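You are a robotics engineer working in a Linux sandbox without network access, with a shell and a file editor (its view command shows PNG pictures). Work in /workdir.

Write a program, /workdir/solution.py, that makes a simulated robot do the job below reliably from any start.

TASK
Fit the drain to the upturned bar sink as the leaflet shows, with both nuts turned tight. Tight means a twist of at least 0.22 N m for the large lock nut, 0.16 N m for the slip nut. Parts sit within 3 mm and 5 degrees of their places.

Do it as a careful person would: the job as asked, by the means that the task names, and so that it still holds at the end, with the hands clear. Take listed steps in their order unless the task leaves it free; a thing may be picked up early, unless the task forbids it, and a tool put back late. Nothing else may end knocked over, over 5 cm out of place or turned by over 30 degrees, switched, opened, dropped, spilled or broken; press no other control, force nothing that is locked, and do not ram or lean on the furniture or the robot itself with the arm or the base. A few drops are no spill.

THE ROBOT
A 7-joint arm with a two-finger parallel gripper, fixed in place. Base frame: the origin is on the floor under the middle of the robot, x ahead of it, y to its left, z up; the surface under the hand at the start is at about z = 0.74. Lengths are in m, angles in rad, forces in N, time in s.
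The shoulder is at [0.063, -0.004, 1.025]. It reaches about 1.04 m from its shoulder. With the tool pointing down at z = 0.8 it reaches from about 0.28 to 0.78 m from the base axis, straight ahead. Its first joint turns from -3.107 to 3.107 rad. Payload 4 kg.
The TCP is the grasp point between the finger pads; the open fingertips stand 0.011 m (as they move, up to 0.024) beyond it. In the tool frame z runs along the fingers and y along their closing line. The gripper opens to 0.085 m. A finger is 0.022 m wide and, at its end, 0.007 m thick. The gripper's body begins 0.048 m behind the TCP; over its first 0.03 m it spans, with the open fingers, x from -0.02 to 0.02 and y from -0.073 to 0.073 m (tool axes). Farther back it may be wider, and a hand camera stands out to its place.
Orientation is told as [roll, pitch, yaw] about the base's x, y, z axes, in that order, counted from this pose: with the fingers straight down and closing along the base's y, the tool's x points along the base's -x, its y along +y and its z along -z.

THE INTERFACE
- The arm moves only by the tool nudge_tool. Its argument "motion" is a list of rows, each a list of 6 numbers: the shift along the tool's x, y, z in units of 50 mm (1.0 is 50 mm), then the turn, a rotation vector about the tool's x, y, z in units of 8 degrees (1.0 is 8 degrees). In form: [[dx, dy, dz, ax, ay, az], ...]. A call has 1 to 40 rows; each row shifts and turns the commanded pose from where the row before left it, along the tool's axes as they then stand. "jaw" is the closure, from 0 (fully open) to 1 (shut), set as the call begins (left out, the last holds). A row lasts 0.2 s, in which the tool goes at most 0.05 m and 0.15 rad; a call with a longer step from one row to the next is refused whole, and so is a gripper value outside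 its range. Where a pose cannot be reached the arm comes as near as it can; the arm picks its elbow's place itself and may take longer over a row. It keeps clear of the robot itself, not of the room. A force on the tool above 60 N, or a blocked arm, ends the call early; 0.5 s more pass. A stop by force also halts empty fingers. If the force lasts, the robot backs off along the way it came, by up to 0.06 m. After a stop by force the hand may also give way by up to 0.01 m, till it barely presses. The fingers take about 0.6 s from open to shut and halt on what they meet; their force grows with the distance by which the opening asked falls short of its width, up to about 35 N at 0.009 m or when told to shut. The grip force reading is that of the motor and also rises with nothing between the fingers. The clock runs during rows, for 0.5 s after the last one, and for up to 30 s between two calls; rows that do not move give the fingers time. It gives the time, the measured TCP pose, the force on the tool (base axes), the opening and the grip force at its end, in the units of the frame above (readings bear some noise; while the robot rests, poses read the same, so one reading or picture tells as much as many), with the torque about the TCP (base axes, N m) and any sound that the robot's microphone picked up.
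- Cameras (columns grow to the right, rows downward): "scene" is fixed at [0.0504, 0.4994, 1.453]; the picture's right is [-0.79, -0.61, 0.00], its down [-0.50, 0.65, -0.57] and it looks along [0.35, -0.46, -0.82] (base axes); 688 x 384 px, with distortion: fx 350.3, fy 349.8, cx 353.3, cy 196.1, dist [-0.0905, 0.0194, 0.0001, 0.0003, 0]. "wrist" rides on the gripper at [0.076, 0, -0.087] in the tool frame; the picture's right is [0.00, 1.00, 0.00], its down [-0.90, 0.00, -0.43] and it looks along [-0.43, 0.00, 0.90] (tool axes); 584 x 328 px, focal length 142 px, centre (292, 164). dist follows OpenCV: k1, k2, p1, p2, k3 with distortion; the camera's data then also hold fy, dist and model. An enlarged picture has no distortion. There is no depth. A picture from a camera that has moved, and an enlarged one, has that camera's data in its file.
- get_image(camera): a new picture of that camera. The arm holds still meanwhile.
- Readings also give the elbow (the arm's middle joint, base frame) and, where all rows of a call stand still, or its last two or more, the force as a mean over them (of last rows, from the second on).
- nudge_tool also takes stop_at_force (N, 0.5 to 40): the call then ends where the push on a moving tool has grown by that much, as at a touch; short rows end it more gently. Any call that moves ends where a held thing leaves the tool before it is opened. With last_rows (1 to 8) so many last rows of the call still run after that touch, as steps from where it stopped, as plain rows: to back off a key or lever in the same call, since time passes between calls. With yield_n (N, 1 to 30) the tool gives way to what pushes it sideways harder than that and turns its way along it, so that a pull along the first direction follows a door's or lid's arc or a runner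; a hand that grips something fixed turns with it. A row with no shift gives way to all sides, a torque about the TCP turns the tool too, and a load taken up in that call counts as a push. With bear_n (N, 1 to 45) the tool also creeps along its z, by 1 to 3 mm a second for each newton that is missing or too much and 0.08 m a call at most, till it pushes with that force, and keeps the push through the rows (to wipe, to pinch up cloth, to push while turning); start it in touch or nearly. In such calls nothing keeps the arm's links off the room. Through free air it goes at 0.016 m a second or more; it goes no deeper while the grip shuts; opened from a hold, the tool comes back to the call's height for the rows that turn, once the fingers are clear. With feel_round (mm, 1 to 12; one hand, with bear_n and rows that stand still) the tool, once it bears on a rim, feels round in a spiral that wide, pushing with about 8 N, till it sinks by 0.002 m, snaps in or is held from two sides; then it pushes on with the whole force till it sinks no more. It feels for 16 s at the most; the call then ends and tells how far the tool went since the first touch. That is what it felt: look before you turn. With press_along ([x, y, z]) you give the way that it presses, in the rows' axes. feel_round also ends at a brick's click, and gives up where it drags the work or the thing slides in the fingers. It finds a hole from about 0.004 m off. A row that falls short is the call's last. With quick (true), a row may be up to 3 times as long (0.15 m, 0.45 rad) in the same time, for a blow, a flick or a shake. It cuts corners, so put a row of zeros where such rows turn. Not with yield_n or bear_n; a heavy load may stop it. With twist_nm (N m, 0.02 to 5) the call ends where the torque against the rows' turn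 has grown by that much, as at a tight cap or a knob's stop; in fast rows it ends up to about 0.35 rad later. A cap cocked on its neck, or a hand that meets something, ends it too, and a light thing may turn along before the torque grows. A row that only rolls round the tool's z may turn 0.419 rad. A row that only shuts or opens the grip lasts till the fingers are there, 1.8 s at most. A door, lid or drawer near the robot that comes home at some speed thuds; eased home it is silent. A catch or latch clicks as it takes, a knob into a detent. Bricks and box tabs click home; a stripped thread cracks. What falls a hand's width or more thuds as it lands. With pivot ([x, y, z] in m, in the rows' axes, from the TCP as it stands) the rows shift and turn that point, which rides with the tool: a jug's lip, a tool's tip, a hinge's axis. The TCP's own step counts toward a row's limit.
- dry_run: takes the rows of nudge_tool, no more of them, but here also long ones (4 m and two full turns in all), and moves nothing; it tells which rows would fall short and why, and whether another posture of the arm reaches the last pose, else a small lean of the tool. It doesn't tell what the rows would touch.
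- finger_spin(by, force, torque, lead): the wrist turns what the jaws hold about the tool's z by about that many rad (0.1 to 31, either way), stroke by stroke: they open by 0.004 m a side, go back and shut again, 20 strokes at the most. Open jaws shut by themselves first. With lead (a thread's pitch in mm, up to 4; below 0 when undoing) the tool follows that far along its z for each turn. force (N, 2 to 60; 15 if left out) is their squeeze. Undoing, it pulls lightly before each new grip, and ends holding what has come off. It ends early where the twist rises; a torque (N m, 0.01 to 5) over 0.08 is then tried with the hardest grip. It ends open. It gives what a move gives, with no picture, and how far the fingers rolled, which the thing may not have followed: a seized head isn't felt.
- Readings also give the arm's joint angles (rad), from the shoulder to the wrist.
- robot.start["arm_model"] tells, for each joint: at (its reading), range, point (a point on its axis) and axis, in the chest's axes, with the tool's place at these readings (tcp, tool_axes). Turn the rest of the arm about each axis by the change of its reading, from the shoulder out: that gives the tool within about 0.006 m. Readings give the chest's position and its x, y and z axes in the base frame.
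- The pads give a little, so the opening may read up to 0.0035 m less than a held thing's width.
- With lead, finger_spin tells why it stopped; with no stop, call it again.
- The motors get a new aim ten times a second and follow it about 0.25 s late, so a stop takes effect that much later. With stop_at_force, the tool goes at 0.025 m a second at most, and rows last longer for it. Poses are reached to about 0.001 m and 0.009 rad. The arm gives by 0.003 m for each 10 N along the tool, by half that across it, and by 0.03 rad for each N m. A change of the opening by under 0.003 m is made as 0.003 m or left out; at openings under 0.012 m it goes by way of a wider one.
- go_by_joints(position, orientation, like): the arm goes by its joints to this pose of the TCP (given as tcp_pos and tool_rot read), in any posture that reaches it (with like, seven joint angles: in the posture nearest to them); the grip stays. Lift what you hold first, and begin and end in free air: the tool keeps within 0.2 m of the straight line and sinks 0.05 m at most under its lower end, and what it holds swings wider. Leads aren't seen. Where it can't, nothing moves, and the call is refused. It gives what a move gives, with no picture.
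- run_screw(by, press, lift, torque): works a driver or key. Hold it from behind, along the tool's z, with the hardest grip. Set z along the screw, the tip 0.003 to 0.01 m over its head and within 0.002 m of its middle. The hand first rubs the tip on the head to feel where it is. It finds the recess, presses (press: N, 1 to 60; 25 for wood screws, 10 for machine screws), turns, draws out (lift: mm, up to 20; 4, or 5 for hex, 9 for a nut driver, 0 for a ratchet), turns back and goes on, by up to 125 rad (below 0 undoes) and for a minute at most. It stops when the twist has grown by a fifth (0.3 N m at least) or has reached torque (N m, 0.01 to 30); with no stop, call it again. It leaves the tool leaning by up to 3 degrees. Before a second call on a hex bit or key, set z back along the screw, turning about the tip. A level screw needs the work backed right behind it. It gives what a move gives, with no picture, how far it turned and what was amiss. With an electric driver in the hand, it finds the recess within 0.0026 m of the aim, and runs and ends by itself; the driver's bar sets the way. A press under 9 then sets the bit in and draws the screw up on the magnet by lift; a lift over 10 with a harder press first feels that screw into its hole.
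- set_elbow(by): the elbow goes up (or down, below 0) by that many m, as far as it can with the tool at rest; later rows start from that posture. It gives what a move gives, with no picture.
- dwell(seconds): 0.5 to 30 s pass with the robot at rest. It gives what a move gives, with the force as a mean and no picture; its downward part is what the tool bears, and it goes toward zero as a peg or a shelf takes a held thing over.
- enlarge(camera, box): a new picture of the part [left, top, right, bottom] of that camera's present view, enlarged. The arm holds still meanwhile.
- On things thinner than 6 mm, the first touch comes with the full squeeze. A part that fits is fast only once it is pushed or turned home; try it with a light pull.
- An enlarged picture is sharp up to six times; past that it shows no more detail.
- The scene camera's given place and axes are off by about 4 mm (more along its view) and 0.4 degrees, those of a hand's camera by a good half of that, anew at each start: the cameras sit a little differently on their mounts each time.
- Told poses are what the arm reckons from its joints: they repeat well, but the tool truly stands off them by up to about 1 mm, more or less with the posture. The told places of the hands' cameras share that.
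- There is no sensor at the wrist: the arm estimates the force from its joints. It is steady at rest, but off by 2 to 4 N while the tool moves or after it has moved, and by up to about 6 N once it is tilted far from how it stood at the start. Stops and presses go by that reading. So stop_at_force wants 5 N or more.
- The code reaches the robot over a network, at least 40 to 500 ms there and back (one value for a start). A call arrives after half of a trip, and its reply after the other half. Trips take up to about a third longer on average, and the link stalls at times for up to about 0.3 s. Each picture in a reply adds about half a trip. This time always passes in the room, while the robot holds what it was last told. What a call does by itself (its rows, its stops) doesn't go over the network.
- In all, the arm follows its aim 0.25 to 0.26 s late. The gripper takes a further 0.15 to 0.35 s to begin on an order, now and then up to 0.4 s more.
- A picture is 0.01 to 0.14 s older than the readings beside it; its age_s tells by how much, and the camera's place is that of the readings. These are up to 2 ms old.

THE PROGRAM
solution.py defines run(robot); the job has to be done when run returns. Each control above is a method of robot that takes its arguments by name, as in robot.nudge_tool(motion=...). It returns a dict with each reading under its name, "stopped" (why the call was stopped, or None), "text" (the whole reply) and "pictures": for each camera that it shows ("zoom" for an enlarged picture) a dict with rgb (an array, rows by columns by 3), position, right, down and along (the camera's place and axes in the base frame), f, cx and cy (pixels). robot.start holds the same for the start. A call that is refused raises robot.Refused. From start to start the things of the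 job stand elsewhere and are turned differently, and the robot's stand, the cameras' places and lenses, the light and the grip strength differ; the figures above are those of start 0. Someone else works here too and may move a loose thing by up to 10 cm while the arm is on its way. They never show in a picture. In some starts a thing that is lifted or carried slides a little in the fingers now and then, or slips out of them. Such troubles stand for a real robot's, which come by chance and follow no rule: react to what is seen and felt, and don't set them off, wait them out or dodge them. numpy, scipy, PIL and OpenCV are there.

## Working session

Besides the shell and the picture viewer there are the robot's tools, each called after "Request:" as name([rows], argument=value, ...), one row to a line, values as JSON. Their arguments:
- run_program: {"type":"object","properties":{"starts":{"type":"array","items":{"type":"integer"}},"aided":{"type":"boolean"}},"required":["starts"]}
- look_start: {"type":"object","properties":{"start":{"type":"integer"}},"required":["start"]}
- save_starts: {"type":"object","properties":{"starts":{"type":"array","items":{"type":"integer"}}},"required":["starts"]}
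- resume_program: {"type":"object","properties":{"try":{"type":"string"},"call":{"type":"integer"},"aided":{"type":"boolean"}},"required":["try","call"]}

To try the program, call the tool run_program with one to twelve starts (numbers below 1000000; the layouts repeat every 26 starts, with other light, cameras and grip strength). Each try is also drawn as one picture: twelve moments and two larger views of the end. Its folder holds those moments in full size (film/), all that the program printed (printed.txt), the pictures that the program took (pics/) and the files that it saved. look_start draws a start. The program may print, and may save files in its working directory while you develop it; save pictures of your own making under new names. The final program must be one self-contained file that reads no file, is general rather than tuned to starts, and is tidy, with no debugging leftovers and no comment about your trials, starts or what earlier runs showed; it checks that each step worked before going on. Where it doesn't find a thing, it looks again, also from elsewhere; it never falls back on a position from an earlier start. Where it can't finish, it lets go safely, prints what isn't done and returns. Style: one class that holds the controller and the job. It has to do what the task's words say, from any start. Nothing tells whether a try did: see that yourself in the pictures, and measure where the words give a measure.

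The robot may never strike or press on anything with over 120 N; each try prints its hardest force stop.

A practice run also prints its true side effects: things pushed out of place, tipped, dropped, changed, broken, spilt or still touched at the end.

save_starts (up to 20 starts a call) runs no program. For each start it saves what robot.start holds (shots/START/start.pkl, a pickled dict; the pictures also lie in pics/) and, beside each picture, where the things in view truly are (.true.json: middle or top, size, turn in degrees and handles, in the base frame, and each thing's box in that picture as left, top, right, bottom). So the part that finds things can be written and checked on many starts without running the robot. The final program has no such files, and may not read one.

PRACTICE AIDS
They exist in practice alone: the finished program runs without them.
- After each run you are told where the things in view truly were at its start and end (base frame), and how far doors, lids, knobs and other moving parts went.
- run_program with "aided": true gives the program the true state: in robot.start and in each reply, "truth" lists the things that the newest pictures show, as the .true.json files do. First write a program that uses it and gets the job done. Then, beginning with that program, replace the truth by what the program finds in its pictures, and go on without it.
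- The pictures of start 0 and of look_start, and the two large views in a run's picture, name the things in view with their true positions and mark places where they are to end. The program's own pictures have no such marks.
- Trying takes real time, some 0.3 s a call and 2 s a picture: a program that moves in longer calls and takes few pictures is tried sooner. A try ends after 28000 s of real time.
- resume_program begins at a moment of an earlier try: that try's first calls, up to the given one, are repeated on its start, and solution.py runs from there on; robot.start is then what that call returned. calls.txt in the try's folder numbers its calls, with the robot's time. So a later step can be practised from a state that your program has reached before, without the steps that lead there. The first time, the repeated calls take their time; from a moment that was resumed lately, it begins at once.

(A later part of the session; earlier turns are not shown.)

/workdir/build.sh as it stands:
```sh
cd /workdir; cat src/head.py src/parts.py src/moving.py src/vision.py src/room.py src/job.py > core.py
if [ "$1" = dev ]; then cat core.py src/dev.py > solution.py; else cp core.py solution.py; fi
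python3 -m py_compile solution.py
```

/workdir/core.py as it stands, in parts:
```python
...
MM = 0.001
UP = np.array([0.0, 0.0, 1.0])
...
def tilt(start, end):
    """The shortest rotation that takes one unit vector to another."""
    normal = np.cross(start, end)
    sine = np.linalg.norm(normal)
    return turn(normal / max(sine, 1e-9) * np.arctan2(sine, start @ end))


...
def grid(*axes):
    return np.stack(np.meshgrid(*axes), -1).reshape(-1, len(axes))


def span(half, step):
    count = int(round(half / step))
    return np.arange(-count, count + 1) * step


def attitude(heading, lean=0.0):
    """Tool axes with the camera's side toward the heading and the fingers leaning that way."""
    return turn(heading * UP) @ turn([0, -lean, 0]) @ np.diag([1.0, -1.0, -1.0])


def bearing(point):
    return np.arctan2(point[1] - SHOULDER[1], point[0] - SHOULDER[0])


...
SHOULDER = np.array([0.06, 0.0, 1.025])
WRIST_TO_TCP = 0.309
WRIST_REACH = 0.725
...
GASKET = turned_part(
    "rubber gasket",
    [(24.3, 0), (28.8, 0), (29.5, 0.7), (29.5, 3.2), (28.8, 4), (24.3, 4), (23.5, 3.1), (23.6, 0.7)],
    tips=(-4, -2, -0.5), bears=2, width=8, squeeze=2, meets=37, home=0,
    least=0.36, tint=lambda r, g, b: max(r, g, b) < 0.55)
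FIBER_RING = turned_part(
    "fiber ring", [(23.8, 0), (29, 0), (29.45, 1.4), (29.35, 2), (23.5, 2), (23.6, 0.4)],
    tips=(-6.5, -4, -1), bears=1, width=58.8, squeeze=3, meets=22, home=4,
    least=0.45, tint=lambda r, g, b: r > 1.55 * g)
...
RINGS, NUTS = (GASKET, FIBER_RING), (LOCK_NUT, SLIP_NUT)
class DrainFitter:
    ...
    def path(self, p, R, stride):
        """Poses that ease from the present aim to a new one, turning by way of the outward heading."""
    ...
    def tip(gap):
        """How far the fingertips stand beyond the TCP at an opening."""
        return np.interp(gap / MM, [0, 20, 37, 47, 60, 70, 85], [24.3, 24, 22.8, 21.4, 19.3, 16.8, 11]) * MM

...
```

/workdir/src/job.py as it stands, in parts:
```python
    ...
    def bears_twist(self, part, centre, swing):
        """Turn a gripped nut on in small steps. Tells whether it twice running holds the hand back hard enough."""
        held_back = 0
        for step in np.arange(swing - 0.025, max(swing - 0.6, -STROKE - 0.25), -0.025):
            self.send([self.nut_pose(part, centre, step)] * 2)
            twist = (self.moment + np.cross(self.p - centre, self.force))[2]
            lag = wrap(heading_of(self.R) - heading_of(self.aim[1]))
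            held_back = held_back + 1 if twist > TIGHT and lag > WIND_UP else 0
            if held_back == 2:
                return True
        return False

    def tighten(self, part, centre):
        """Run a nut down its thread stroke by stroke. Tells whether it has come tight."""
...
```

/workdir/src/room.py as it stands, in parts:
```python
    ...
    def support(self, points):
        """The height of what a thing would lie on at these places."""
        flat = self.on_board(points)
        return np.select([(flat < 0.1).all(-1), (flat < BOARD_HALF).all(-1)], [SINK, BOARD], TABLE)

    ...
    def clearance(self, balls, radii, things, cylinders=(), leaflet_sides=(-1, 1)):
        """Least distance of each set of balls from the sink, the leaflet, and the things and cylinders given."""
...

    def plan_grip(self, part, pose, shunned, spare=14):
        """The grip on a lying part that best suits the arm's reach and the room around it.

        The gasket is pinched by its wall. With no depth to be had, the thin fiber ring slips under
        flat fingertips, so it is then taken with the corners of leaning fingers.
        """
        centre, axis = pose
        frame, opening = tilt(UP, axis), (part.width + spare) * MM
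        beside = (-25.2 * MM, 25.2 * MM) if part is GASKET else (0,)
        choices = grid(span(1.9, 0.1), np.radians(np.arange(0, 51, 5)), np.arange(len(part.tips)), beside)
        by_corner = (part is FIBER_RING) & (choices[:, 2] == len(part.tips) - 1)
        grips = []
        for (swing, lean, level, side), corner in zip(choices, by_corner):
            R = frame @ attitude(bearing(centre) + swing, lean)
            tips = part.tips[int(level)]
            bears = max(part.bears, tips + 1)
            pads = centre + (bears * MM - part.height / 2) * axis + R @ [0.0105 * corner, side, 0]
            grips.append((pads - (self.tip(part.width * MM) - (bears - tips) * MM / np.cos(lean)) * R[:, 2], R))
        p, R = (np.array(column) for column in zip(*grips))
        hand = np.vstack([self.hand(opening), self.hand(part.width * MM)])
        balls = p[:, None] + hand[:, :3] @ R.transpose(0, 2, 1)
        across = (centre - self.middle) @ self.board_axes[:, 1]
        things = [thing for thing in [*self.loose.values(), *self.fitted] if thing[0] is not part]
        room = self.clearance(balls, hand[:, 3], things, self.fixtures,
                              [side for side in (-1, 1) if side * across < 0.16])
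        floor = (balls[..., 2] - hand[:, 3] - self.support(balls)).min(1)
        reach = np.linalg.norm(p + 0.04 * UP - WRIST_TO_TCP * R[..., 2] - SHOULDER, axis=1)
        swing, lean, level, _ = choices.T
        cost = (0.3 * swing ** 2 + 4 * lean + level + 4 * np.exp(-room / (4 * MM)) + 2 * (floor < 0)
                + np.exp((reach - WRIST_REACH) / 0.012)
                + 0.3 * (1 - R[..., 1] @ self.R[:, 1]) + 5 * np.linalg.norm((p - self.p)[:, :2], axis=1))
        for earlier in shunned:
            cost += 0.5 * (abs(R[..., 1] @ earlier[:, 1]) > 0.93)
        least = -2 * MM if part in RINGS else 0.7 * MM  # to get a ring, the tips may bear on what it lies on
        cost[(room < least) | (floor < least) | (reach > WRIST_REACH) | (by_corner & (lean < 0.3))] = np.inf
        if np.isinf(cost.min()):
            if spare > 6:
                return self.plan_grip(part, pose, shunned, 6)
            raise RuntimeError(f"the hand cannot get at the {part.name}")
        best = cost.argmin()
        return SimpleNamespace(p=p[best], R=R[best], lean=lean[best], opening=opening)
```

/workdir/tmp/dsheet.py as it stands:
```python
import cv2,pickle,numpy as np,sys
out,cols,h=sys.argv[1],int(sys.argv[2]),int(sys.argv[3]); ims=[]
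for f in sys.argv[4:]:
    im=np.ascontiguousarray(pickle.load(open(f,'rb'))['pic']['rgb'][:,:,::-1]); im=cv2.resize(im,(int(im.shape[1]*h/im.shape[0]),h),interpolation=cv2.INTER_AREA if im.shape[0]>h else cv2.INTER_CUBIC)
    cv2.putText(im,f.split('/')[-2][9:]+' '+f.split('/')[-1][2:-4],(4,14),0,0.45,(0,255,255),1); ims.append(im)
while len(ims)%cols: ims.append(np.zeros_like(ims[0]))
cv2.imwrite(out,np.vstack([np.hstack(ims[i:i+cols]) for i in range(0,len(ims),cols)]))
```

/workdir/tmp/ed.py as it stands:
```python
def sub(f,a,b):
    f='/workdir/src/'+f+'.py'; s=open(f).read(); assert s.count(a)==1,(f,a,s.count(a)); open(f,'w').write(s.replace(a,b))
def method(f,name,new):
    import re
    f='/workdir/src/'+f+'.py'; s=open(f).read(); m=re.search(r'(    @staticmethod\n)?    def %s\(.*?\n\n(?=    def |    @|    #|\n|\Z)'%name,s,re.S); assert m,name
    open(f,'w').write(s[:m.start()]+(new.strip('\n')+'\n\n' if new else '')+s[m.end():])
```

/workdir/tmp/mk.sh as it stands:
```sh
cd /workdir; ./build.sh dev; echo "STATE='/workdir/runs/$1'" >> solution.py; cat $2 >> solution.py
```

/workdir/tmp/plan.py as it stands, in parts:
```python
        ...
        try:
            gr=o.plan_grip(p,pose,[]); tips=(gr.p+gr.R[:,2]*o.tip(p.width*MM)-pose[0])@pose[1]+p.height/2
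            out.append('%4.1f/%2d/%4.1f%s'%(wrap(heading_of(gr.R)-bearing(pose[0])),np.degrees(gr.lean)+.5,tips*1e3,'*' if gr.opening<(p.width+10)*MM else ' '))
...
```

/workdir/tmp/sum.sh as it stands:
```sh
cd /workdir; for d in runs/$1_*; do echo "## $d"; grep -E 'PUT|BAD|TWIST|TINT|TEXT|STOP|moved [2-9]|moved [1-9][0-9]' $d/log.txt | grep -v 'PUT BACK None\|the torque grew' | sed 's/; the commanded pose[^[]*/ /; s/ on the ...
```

```bash
cd /workdir && for r in 83 85 90 94; do echo "## $r"; awk '/SET fiber ring tries . \[0.[0-9]*, -?0.[0-9]*, 0.855/{f=1} /SET rubber/{f=0} f' runs/042_start$r/log.txt | grep -E "grip fiber|steer|jaws 56|held|FAILED|SET|loc fiber" | awk '/grip fiber/{g=$0; n=0; next} /steer/{print g; print; n=1; next} n==1{print} /FAILED|SET/{n=0}' | cut -c1-120 | grep -v "^.\{12\}held.*moved 0" | head -44; done
```

```text
## 83
231   518 grip fiber ring [646.2, 42.3, 874.6] open 73 swing 0.7 lean 20
236   528   steer err [-0.5, -0.39, -0.41] F [-0.5, 2.3, 1.1]
237   528   loc fiber ring OK  0.81 [643.1, 39.1, 854.7] d [-0.3, -0.5, -0.0] slant 0.8
238   530   jaws 56 -> 56.8 Mz -0.11
240   531   loc fiber ring OK  0.78 [643.3, 39.4, 872.6] d [0.3, 0.2, -3.1] slant 1.8
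240   531   held [-10.9, -0.0, 19.9] [21.1, 0.8] gap 56.8 moved 3.1
244   539   loc fiber ring OK  0.82 [704.3, 99.5, 883.2] d [-0.2, -0.7, 0.9] slant 1.3
244   539   held [-10.8, 0.7, 19.0] [20.0, 0.1] gap 56.8 moved 1.1
251   551 SET fiber ring tries 1 [0.705, 0.1, 0.855] 0
261   574 grip fiber ring [708.5, 100.3, 874.6] open 73 swing -0.0 lean 20
266   584   steer err [-0.54, 0.37, -0.09] F [0.2, 0.5, 0.7]
267   584   loc fiber ring OK  0.85 [704.6, 99.7, 854.5] d [-0.1, -0.0, -0.2] slant 0.6
268   586   jaws 56 -> 56.8 Mz 0.09
270   587   loc fiber ring OK  0.80 [703.3, 99.1, 872.4] d [-1.3, -0.5, -2.1] slant 0.7
270   587   held [-12.1, 0.3, 18.8] [20.4, 0.0] gap 56.8 moved 2.5
274   600   loc fiber ring OK  0.77 [644.0, -235.0, 768.6] d [0.2, -0.3, 0.0] slant 0.3
281   613 SET fiber ring tries 1 [0.645, -0.235, 0.741] 0
291   636 grip fiber ring [648.2, -236.7, 760.7] open 73 swing 0.0 lean 20
296   646   steer err [0.89, -0.42, 1.53] F [0.4, 0.2, 2.0]
297   646   loc fiber ring OK  0.88 [644.2, -235.1, 740.3] d [-0.4, 0.1, -0.4] slant 0.8
298   648   STOP stopped in row 2: the held thing left the tool; the commanded pose is now the measured one [0.6478, -0.
298   648   jaws 56 -> 65.2 Mz 0.03
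298   648 FAILED fiber ring the fingers did not get the fiber ring
310   674 grip fiber ring [648.7, -238.7, 760.7] open 73 swing -0.4 lean 20
315   684   steer err [-0.42, 0.02, 0.78] F [1.9, 2.2, 0.8]
316   684   loc fiber ring OK  0.88 [645.5, -235.7, 740.5] d [-0.4, 0.2, -0.3] slant 0.6
317   686   jaws 56 -> 57.2 Mz -0.05
319   687   loc fiber ring OK  0.85 [644.4, -236.6, 740.7] d [-1.9, -1.0, -19.2] slant 0.2
319   687 FAILED fiber ring the fiber ring is not seen in the fingers
338   741 grip fiber ring [648.9, -237.7, 760.7] open 73 swing -0.8 lean 20
343   751   steer err [0.19, 0.21, 0.16] F [1.4, 1.3, 1.2]
344   751   loc fiber ring OK  0.90 [647.6, -233.9, 740.8] d [0.2, 0.2, -0.1] slant 0.2
345   753   jaws 56 -> 56.8 Mz -0.07
347   754   loc fiber ring OK  0.87 [646.4, -234.0, 740.6] d [-0.6, 0.4, -20.2] slant 0.3
347   754 FAILED fiber ring the fiber ring is not seen in the fingers
366   809 grip fiber ring [649.4, -230.6, 760.7] open 73 swing 1.3 lean 20
371   819   steer err [-0.48, -0.28, -0.11] F [-1.2, 1.1, 1.7]
372   819   loc fiber ring OK  0.92 [646.8, -234.1, 740.7] d [-0.2, -0.4, -0.1] slant 0.6
373   822   jaws 56 -> 56.8 Mz 0.10
375   823   loc fiber ring OK  0.93 [646.7, -233.8, 740.6] d [-0.4, -0.4, -20.2] slant 0.5
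375   823 FAILED fiber ring the fiber ring is not seen in the fingers
366   809 grip fiber ring [649.4, -230.6, 760.7] open 73 swing 1.3 lean 20
399   887   steer err [0.48, -0.13, -0.29] F [-1.3, 1.1, 1.2]
403   891   held [-0.7, 25.9, 22.2] [0.5, -0.1] gap 8.0 moved 1.2
## 85
215   464 grip fiber ring [607.9, -144.8, 874.5] open 73 swing -0.6 lean 20
220   473   steer err [-0.75, 0.02, 0.37] F [1.1, 2.0, 0.5]
221   473   loc fiber ring OK  0.86 [605.1, -141.8, 854.6] d [-0.2, 0.1, -0.1] slant 0.3
222   476   jaws 56 -> 52.5 Mz 0.03
222   476 FAILED fiber ring the fingers did not get the fiber ring
234   501 grip fiber ring [602.7, -148.5, 875.0] open 73 swing -1.0 lean 20
239   511   steer err [-0.13, -0.41, 0.08] F [-0.3, 1.9, -0.5]
240   511   loc fiber ring OK  0.90 [601.4, -144.5, 854.6] d [-0.2, 0.2, -0.5] slant 0.5
241   513   jaws 56 -> 56.7 Mz 0.12
243   514   loc fiber ring OK  0.82 [601.3, -144.6, 873.4] d [-0.3, -0.4, -1.6] slant 0.8
243   514   held [-11.4, 0.4, 19.2] [20.2, -0.2] gap 56.7 moved 1.7
247   523   loc fiber ring OK  0.89 [543.9, -200.5, 882.7] d [-0.1, -0.0, 0.4] slant 0.1
254   535 SET fiber ring tries 2 [0.545, -0.199, 0.855] 0
264   555 grip fiber ring [548.5, -201.8, 874.9] open 73 swing -0.0 lean 20
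269   565   steer err [-0.76, -0.51, -0.3] F [0.1, -1.5, 0.1]
270   565   loc fiber ring OK  0.92 [544.4, -200.5, 854.9] d [-0.4, -0.2, -0.1] slant 0.2
271   567   jaws 56 -> 56.7 Mz 0.04
273   568   loc fiber ring OK  0.89 [544.4, -200.4, 873.1] d [-0.5, -0.3, -2.0] slant 0.6
273   568   held [-11.2, 0.5, 19.0] [20.1, 0.1] gap 56.7 moved 2.1
277   581   loc fiber ring OK  0.86 [605.0, 134.7, 768.9] d [-0.4, 0.3, 0.1] slant 0.5
284   594 SET fiber ring tries 1 [0.606, 0.136, 0.741] 0
294   616 grip fiber ring [609.8, 135.8, 760.9] open 73 swing -0.0 lean 20
299   626   steer err [0.13, 0.52, 3.19] F [-2.2, 0.4, 5.3]
300   626   loc fiber ring OK  0.91 [605.6, 134.6, 740.7] d [-0.4, -0.3, -0.3] slant 0.4
301   628   jaws 56 -> 56.7 Mz -0.10
303   629   loc fiber ring OK  0.89 [605.4, 134.2, 759.4] d [0.3, -0.6, 1.6] slant 0.5
303   629   held [-11.6, 0.7, 18.9] [19.8, 0.0] gap 56.7 moved 1.8
307   641   loc fiber ring OK  0.82 [605.7, 14.9, 790.6] d [0.0, 0.3, -0.2] slant 0.2
314   653 SET fiber ring tries 1 [0.606, 0.016, 0.763] 0
294   616 grip fiber ring [609.8, 135.8, 760.9] open 73 swing -0.0 lean 20
330   687   steer err [-0.21, -0.09, 0.24] F [-0.6, 1.4, -0.1]
334   690   held [1.2, -24.9, 21.0] [1.0, 2.2] gap 8.1 moved 1.4
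## 90
211   503 grip fiber ring [607.1, -194.3, 874.6] open 73 swing -0.5 lean 20
216   514   steer err [0.18, -0.01, 0.54] F [-0.5, 0.1, 0.8]
217   514   loc fiber ring OK  0.87 [604.1, -191.1, 854.3] d [-0.4, 0.3, -0.3] slant 0.4
218   517   jaws 56 -> 56.3 Mz 0.04
220   518   loc fiber ring OK  0.87 [603.7, -191.4, 854.3] d [-0.4, 0.1, -19.9] slant 0.9
220   518 FAILED fiber ring the fiber ring is not seen in the fingers
239   567 grip fiber ring [605.1, -195.5, 874.7] open 73 swing -0.9 lean 20
244   578   steer err [0.41, -0.25, -0.17] F [0.4, 0.0, 0.2]
245   578   loc fiber ring OK  0.89 [603.6, -191.4, 854.4] d [-0.2, 0.5, -0.3] slant 0.4
246   580   jaws 56 -> 56.8 Mz -0.01
248   582   loc fiber ring OK  0.90 [602.9, -191.6, 873.6] d [-0.4, -0.5, -1.8] slant 0.5
248   582   held [-11.7, 0.6, 18.8] [20.3, 0.0] gap 56.8 moved 1.9
252   591   loc fiber ring OK  0.88 [544.4, -250.3, 883.5] d [-0.4, 0.1, 0.4] slant 0.2
259   604 SET fiber ring tries 2 [0.545, -0.25, 0.855] 0
269   627 grip fiber ring [548.3, -251.9, 874.7] open 73 swing -0.0 lean 20
274   638   steer err [0.26, -0.48, 0.82] F [-0.1, -0.3, -0.3]
275   638   loc fiber ring OK  0.92 [544.1, -250.1, 854.6] d [-0.7, 0.1, -0.1] slant 0.3
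276   640   jaws 56 -> 56.8 Mz 0.37
278   642   loc fiber ring OK  0.92 [543.4, -249.8, 854.7] d [-0.1, -0.2, -19.7] slant 0.3
278   642 FAILED fiber ring the fiber ring is not seen in the fingers
297   688 grip fiber ring [547.8, -250.1, 874.7] open 73 swing 0.4 lean 20
302   698   steer err [0.04, -0.04, 0.07] F [-0.5, 0.6, -0.2]
303   698   loc fiber ring OK  0.92 [543.2, -249.9, 854.7] d [-0.6, -0.2, -0.2] slant 0.4
304   701   jaws 56 -> 57.3 Mz -0.05
306   702   loc fiber ring OK  0.92 [543.4, -252.7, 854.4] d [0.9, -3.0, -20.3] slant 0.4
306   702 FAILED fiber ring the fiber ring is not seen in the fingers
325   749 grip fiber ring [547.3, -253.6, 874.5] open 73 swing 0.8 lean 20
330   760   steer err [-0.13, 0.09, -0.43] F [-0.7, 0.5, -0.5]
331   760   loc fiber ring OK  0.92 [543.2, -255.0, 854.6] d [-0.4, -0.2, -0.0] slant 0.3
332   763   STOP stopped in row 2: the held thing left the tool; the commanded pose is now the measured one [0.5478, -0.
332   763   jaws 56 -> 55.7 Mz -0.01
332   763 FAILED fiber ring the fingers did not get the fiber ring
344   788 grip fiber ring [548.7, -260.8, 874.6] open 73 swing 0.0 lean 20
349   799   steer err [-0.16, -0.4, 0.11] F [-0.8, 0.8, -1.0]
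350   799   loc fiber ring OK  0.92 [545.1, -258.8, 854.7] d [-0.1, 0.1, 0.0] slant 0.2
351   802   jaws 56 -> 56.8 Mz 0.12
353   803   loc fiber ring OK  0.89 [544.7, -259.4, 873.2] d [-0.1, -0.3, -1.6] slant 0.6
353   803   held [-11.1, 0.3, 18.9] [20.0, 0.2] gap 56.8 moved 1.6
357   817   loc fiber ring OK  0.89 [604.0, 85.7, 769.6] d [-0.3, -0.3, 0.4] slant 0.3
364   831 SET fiber ring tries 4 [0.604, 0.087, 0.741] 0
374   856 grip fiber ring [608.1, 86.7, 760.6] open 73 swing -0.0 lean 20
379   866   steer err [0.29, 0.15, 3.4] F [-0.5, 0.6, 4.8]
380   866   loc fiber ring OK  0.89 [603.9, 85.8, 740.6] d [-0.3, -0.2, -0.1] slant 0.6
381   869   jaws 56 -> 56.8 Mz -0.05
## 94
280   675 grip fiber ring [414.7, -501.2, 874.7] open 73 swing -0.7 lean 20
285   685   steer err [-0.05, -0.26, 0.11] F [0.2, 1.4, 1.2]
286   685   loc fiber ring OK  0.87 [415.2, -497.2, 854.4] d [0.2, 0.1, -0.4] slant 0.6
287   688   jaws 56 -> 56.8 Mz -0.09
289   689   loc fiber ring OK  0.87 [415.7, -496.9, 854.8] d [0.9, 0.2, -20.0] slant 0.5
289   689 FAILED fiber ring the fiber ring is not seen in the fingers
308   740 grip fiber ring [419.8, -496.8, 874.8] open 73 swing 1.0 lean 20
313   750   steer err [-0.08, 0.41, 0.6] F [-1.3, 1.2, 1.5]
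314   750   loc fiber ring OK  0.89 [415.3, -497.2, 854.7] d [-0.5, -0.2, -0.2] slant 0.6
315   752   jaws 56 -> 56.8 Mz 0.01
317   754   loc fiber ring OK  0.86 [416.0, -496.6, 873.7] d [1.0, 0.5, -1.1] slant 1.0
317   754   held [-10.6, -0.5, 19.1] [20.5, 0.5] gap 56.8 moved 1.6
321   763   loc fiber ring OK  0.90 [498.2, -497.2, 882.7] d [-0.8, 0.5, 0.4] slant 0.8
321   763   held [-11.3, -0.2, 18.4] [19.9, 0.2] gap 56.8 moved 1.0
328   776 SET fiber ring tries 2 [0.498, -0.498, 0.855] 0
338   800 grip fiber ring [501.2, -500.6, 875.0] open 73 swing -0.0 lean 20
343   811   steer err [-0.21, 0.11, 0.34] F [1.3, 0.5, 1.0]
344   811   loc fiber ring OK  0.88 [498.2, -497.5, 854.9] d [-0.4, 0.1, -0.2] slant 0.2
345   814   jaws 56 -> 56.8 Mz 0.05
347   815   loc fiber ring OK  0.88 [498.6, -497.3, 873.7] d [0.3, 0.7, -1.1] slant 0.2
347   815   held [-11.4, -0.7, 18.7] [19.6, -0.2] gap 56.8 moved 1.3
351   829   loc fiber ring OK  0.88 [220.0, -692.0, 769.1] d [-0.4, 0.1, 0.2] slant 0.1
358   842 SET fiber ring tries 1 [0.22, -0.693, 0.741] 0
368   869 grip fiber ring [220.9, -696.4, 760.8] open 73 swing 0.0 lean 20
373   879   steer err [-0.29, 0.19, -0.27] F [1.2, 0.2, 1.6]
374   879   loc fiber ring OK  0.90 [219.7, -692.0, 740.5] d [-0.3, 0.5, -0.3] slant 0.9
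375   881   jaws 56 -> 56.8 Mz -0.14
377   883   loc fiber ring OK  0.89 [220.1, -691.8, 759.9] d [0.4, 0.2, -1.6] slant 0.4
377   883   held [-11.2, -0.4, 18.5] [19.8, 0.1] gap 56.8 moved 1.6
381   895   loc fiber ring OK  0.85 [305.0, -606.9, 791.0] d [-0.0, 0.2, 0.0] slant 0.3
388   909 SET fiber ring tries 1 [0.305, -0.608, 0.763] 0
368   869 grip fiber ring [220.9, -696.4, 760.8] open 73 swing 0.0 lean 20
403   945   steer err [-0.3, -0.03, -0.2] F [-1.2, 0.0, 3.3]
407   949   held [-0.1, 24.3, 21.5] [-0.2, 0.1] gap 8.0 moved 1.0
```

```bash
cd /workdir && awk '$1>=52 && $1<=150' runs/042_start94/log.txt | grep -v "ELBOW\|survey" | sed 's/; the commanded pose[^[]*/ /' | cut -c1-130; awk '$1>=52 && $1<=70' runs/042_start83/log.txt | grep -v "ELBOW\|survey" | cut -c1-130; python3 tmp/dsheet.py tmp/a.png 4 250 runs/042_start94/v_{062,068,071,090,096,099,124,144}.pkl runs/042_start83/v_{062,068,297,319}.pkl
```

```text
 52   128 SET rubber gasket tries 1 [0.385, -0.688, 0.763] 15
 56   140   jaws 85 -> 85.1 Mz -0.31
 58   143 grip rubber gasket [411.0, -692.7, 780.7] open 22 swing -0.9 lean 20
 59   150   jaws 22 -> 21.7 Mz -0.22
 62   156   loc rubber gasket OK  0.75 [385.5, -687.6, 763.3] d [-0.2, -0.6, -0.7] slant 14.4
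 62   156 grip rubber gasket [401.8, -668.3, 780.6] open 22 swing 0.3 lean 25
 67   171   steer err [-0.24, -1.22, 6.78] F [-1.5, 3.4, 7.9]
 68   171   loc rubber gasket OK  0.73 [385.7, -687.7, 763.6] d [0.2, -0.1, 0.3] slant 14.9
 69   173   jaws 6 -> 6.1 Mz -0.11
 71   174   loc rubber gasket OK  0.67 [377.7, -679.1, 764.4] d [-8.3, 7.5, -12.1] slant 0.3
 71   174 FAILED rubber gasket the rubber gasket is not seen in the fingers
 77   202   STOP stopped in row 14: the force on the tool changed by as much as was asked [0.4015, -0.668, 0.7875] [0.8, -0.2, 1.1
 77   202   feel True off [-0.34, 0.28, 6.88] F [0.8, -0.2, 1.1]
 78   204   jaws 22 -> 22.0 Mz -0.13
 84   217   jaws 85 -> 85.1 Mz -0.26
 86   221 grip rubber gasket [354.6, -685.5, 784.9] open 22 swing -0.1 lean 15
 87   228   jaws 22 -> 22.4 Mz -0.31
 90   233   loc rubber gasket OK  0.77 [379.6, -682.4, 763.9] d [-0.6, -0.0, -0.1] slant 1.3
 90   233 grip rubber gasket [354.0, -685.6, 785.2] open 22 swing -0.1 lean 15
 95   244   steer err [-0.16, 0.17, 0.19] F [0.3, 0.5, 0.4]
 96   244   loc rubber gasket OK  0.74 [379.6, -682.3, 764.2] d [0.0, 0.2, -0.1] slant 0.8
 97   246   jaws 6 -> 6.8 Mz -0.16
 99   248   loc rubber gasket OK  0.44 [374.8, -683.8, 777.7] d [-4.5, -1.1, -6.6] slant 9.2
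 99   248 FAILED rubber gasket the rubber gasket is not seen in the fingers
105   275   feel False off [0.24, -0.33, 1.29] F [0.2, 1.0, 4.2]
106   276   jaws 22 -> 22.0 Mz -0.12
112   290   jaws 85 -> 85.1 Mz -0.22
114   293 grip rubber gasket [383.3, -652.5, 783.4] open 22 swing 0.8 lean 15
115   301   jaws 22 -> 22.4 Mz -0.18
118   307   loc rubber gasket OK  0.77 [379.5, -678.2, 764.2] d [-0.5, -0.2, 0.2] slant 1.0
118   307 grip rubber gasket [386.6, -653.7, 785.8] open 22 swing 0.7 lean 10
123   318   steer err [-0.74, -0.06, 0.31] F [-0.4, -0.5, 0.6]
124   318   loc rubber gasket OK  0.74 [379.6, -678.1, 764.3] d [0.0, 0.1, -0.2] slant 0.6
125   321   jaws 6 -> 5.5 Mz -0.21
126   322   STOP stopped in row 3: the held thing left the tool [0.3861, -0.6529, 0.8052] [-1.3, -0.3, -1.3] [0.1, -0.17, -0.12] 0
126   322 FAILED rubber gasket stopped in row 3: the held thing left the tool 
127   323   jaws 22 -> 22.0 Mz -0.11
133   336   jaws 85 -> 85.1 Mz -0.25
135   340 grip rubber gasket [345.5, -687.0, 782.7] open 22 swing 0.3 lean 20
136   347   jaws 22 -> 22.4 Mz -0.22
139   352   loc rubber gasket OK  0.78 [368.2, -675.5, 764.1] d [-0.6, -0.1, 0.1] slant 1.3
139   352 grip rubber gasket [346.0, -688.4, 783.9] open 22 swing 0.3 lean 15
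144   363   steer err [-0.17, -0.38, 0.33] F [0.3, 2.3, -0.8]
145   363   loc rubber gasket OK  0.73 [368.3, -675.4, 764.1] d [0.0, 0.1, -0.4] slant 0.7
146   365   jaws 6 -> 5.1 Mz -0.25
147   367 FAILED rubber gasket the rubber gasket slipped out of the fingers
148   368   jaws 22 -> 22.0 Mz -0.11
 52   120 SET rubber gasket tries 1 [0.759, -0.114, 0.763] 15
 56   129   jaws 85 -> 85.1 Mz -0.05
 58   133 grip rubber gasket [780.4, -103.2, 781.8] open 22 swing -1.1 lean 10
 59   140   jaws 22 -> 22.4 Mz -0.09
 62   146   loc rubber gasket OK  0.66 [758.0, -114.3, 763.4] d [0.7, -0.4, -0.6] slant 14.9
 62   146 grip rubber gasket [759.0, -88.6, 780.2] open 22 swing 0.0 lean 25
 67   159   steer err [-0.31, 0.31, 6.99] F [-5.2, 1.7, 12.0]
 68   159   loc rubber gasket OK  0.66 [758.1, -114.2, 763.4] d [0.1, 0.1, 0.1] slant 16.2
 69   161   jaws 6 -> 4.7 Mz 0.16
 69   161 FAILED rubber gasket the fingers did not get the rubber gasket
 70   163   jaws 17 -> 16.7 Mz 0.15Traceback (most recent call last):
  File "/workdir/tmp/dsheet.py", line 4, in <module>
    im=np.ascontiguousarray(pickle.load(open(f,'rb'))['pic']['rgb'][:,:,::-1]); im=cv2.resize(im,(int(im.shape[1]*h/im.shape[0]),h),interpolation=cv2.INTER_AREA if im.shape[0]>h else cv2.INTER_CUBIC)
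                                        ~~~~^^^^^^^^
FileNotFoundError: [Errno 2] No such file or directory: 'runs/042_start94/v_144.pkl'
```

```bash
cd /workdir && cat > tmp/e12.py <<'EOF'
import sys; sys.path.insert(0, '/workdir/tmp')
from ed import *
method('room', 'plan_grip', '''
    def plan_grip(self, part, pose, shunned, spare=14):
        """The grip on a lying part that best suits the arm's reach and the room around it.

        The gasket is pinched by its wall. In a ring's last and shallowest grip the fingertips bear on what
        it lies on; the thin fiber ring would slip under flat tips there, so it is taken with leaning corners.
        """
        centre, axis = pose
        frame, opening = tilt(UP, axis), (part.width + spare) * MM
        beside = (-25.2 * MM, 25.2 * MM) if part is GASKET else (0,)
        choices = grid(span(1.9, 0.1), np.radians(np.arange(0, 51, 5)), np.arange(len(part.tips)), beside)
        shallow = (part in RINGS) & (choices[:, 2] == len(part.tips) - 1)
        by_corner = shallow & (part is FIBER_RING)
        grips = []
        for (swing, lean, level, side), corner in zip(choices, by_corner):
            R = frame @ attitude(bearing(centre) + swing, lean)
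            tips = part.tips[int(level)]
            bears = max(part.bears, tips + 1)
            pads = centre + (bears * MM - part.height / 2) * axis + R @ [0.0105 * corner, side, 0]
            grips.append((pads - (self.tip(part.width * MM) - (bears - tips) * MM / np.cos(lean)) * R[:, 2], R))
        p, R = (np.array(column) for column in zip(*grips))
        hand = np.vstack([self.hand(opening), self.hand(part.width * MM)])
        borne = p + shallow[:, None] * (1.5 - part.tips[-1]) * MM * UP
        balls = borne[:, None] + hand[:, :3] @ R.transpose(0, 2, 1)
        across = (centre - self.middle) @ self.board_axes[:, 1]
        things = [thing for thing in [*self.loose.values(), *self.fitted] if thing[0] is not part]
        room = self.clearance(balls, hand[:, 3], things, self.fixtures,
                              [side for side in (-1, 1) if side * across < 0.16])
        floor = (balls[..., 2] - hand[:, 3] - self.support(balls)).min(1)
        reach = np.linalg.norm(p + 0.04 * UP - WRIST_TO_TCP * R[..., 2] - SHOULDER, axis=1)
        swing, lean, level, _ = choices.T
        cost = (0.3 * swing ** 2 + 4 * lean + level ** 2 + 4 * np.exp(-room / (4 * MM))
                + np.exp((reach - WRIST_REACH) / 0.012)
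                + 0.3 * (1 - R[..., 1] @ self.R[:, 1]) + 5 * np.linalg.norm((p - self.p)[:, :2], axis=1))
        for earlier in shunned:
            cost += 0.5 * (abs(R[..., 1] @ earlier[:, 1]) > 0.93)
        cost[(room < MM) | (floor < 0.5 * MM) | (reach > WRIST_REACH) | (by_corner & (lean < 0.3))] = np.inf
        if np.isinf(cost.min()):
            if spare > 6:
                return self.plan_grip(part, pose, shunned, 6)
            raise RuntimeError(f"the hand cannot get at the {part.name}")
        best = cost.argmin()
        return SimpleNamespace(p=p[best], R=R[best], lean=lean[best], opening=opening)
''')
sub('parts', 'tips=(-6.5, -4, -1), bears=1', 'tips=(-6.5, -4, -2), bears=1')
sub('moving', '''                return False
        return True
''', '''                return False
        return np.linalg.norm(self.p - p) < 5 * MM
''')
EOF
python3 tmp/e12.py && ./build.sh && python3 tmp/plan.py && sh tmp/mk.sh none tmp/ring1.py && echo built
```

```text
 0  0.3/10/-4.0  -1.2/ 0/-6.5  -0.5/ 0/ 2.0   0.3/ 0/ 3.5   0.0/ 0/40.0   0.0/ 0/ 3.5 
 1  0.1/ 0/-4.0   1.6/ 0/-6.5  -0.7/ 0/ 2.0   0.0/ 0/ 3.5   0.1/25/40.0   0.0/15/ 3.5 
 2  0.2/ 5/-4.0  -1.3/ 0/-6.5   0.1/ 0/ 2.0   0.7/ 0/ 3.5   0.0/ 0/40.0   0.9/ 0/ 3.5 
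 3  0.0/ 0/-4.0   1.5/ 0/-6.5   0.2/ 0/ 2.0  -0.2/ 0/ 3.5  -0.3/ 5/40.0   0.0/10/ 3.5 
 4  0.2/ 0/-4.0  -1.3/ 0/-6.5  -0.2/ 0/ 2.0  -0.1/ 0/ 3.5   0.0/25/40.0  -0.2/ 5/ 3.5 
 5  0.2/ 5/-4.0  -1.3/ 0/-6.5   0.0/ 0/ 2.0   0.1/ 0/ 3.5   0.4/ 0/40.0   0.0/ 5/ 3.5 
 6  0.0/ 0/-4.0   1.5/ 0/-6.5   0.2/ 0/ 2.0   0.0/ 0/ 3.5   0.0/15/40.0  -0.7/ 0/ 3.5 
 7  0.0/ 0/-4.0   1.5/ 0/-6.5   0.2/ 0/ 2.0  -0.5/ 0/ 3.5   0.0/10/40.0  -0.3/ 0/ 3.5 
 8  0.0/ 0/-4.0   1.5/ 0/-6.5  -0.7/ 5/ 2.0   0.0/ 0/ 3.5   0.0/25/40.0   0.0/ 5/ 3.5 
 9 -0.1/10/-4.0   1.4/ 0/-6.5   0.3/15/ 4.0  -0.6/ 0/ 3.5   0.0/15/40.0   0.4/ 0/ 3.5 
10  0.0/ 0/-4.0  -1.5/ 0/-6.5   0.5/ 0/ 2.0   0.5/ 0/ 3.5   0.0/ 0/40.0   0.0/15/ 3.5 
11 -0.1/10/-4.0   1.4/ 0/-6.5   0.2/ 0/ 2.0  -0.6/10/ 3.5  -0.2/ 5/40.0   0.0/ 0/ 3.5 
12  0.1/ 0/-4.0   1.6/ 0/-6.5  -0.2/ 0/ 2.0   0.0/ 0/ 3.5   0.0/10/40.0   0.0/10/ 3.5 
13  0.1/ 0/-4.0   1.6/ 0/-6.5   0.4/ 0/ 2.0   0.2/ 0/ 3.5   0.1/20/40.0   0.0/ 5/ 3.5 
14  0.2/ 0/-4.0  -1.3/ 0/-6.5  -0.7/ 0/ 2.0  -0.6/ 5/ 3.5  -0.3/15/40.0  -0.0/40/ 5.5 
15  0.0/ 0/-4.0   1.5/ 0/-6.5   0.2/ 0/ 2.0  -0.9/ 0/ 3.5   0.0/20/40.0   0.0/ 5/ 3.5 
16  0.4/10/-4.0  -1.1/ 0/-6.5   0.0/ 0/ 2.0   0.0/ 0/ 3.5   0.3/ 0/40.0   0.2/ 0/ 3.5 
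17 -0.1/ 0/-4.0   1.4/ 0/-6.5   0.2/ 0/ 2.0  -0.1/ 0/ 3.5   0.0/20/40.0   0.0/ 0/ 3.5 
18  0.2/ 5/-4.0  -1.3/ 0/-6.5   0.0/ 0/ 2.0   0.0/ 0/ 3.5   0.1/ 0/40.0   0.0/ 0/ 3.5 
19 -0.3/10/-4.0   1.3/ 0/-6.5   0.6/ 0/ 2.0  -0.1/ 0/ 3.5   0.0/ 0/40.0   0.0/ 0/ 3.5 
20  0.0/ 0/-4.0   1.5/ 0/-6.5   0.8/ 0/ 2.0   0.0/ 0/ 3.5   0.0/20/40.0   0.2/ 5/ 3.5 
21 -0.1/10/-4.0   1.4/ 0/-6.5   0.5/ 0/ 2.0  -0.3/ 0/ 3.5   0.0/10/40.0   0.0/ 0/ 3.5 
22  0.0/ 0/-4.0   1.5/ 0/-6.5   0.2/ 0/ 2.0   0.0/ 0/ 3.5   0.0/15/40.0   0.0/ 5/ 3.5 
23  0.2/ 0/-4.0  -1.3/ 0/-6.5  -0.2/ 0/ 2.0  -0.3/ 0/ 3.5  -0.5/10/40.0   0.0/15/ 3.5 
24  0.0/ 0/-4.0   1.4/ 0/-6.5   0.0/ 0/ 2.0   0.0/ 0/ 3.5  -0.1/10/40.0   0.0/10/ 3.5 
25 -0.5/ 0/-4.0   1.1/ 0/-6.5   0.3/ 0/ 2.0  -0.9/ 0/ 3.5  -0.7/ 0/40.0   0.0/ 0/ 3.5 
built
```

```bash
cd /workdir && ./build.sh && cp solution.py tmp/final_v1.py && grep -c "" solution.py && grep -n "truth\|pickle\|open(" solution.py
```

```text
896
```

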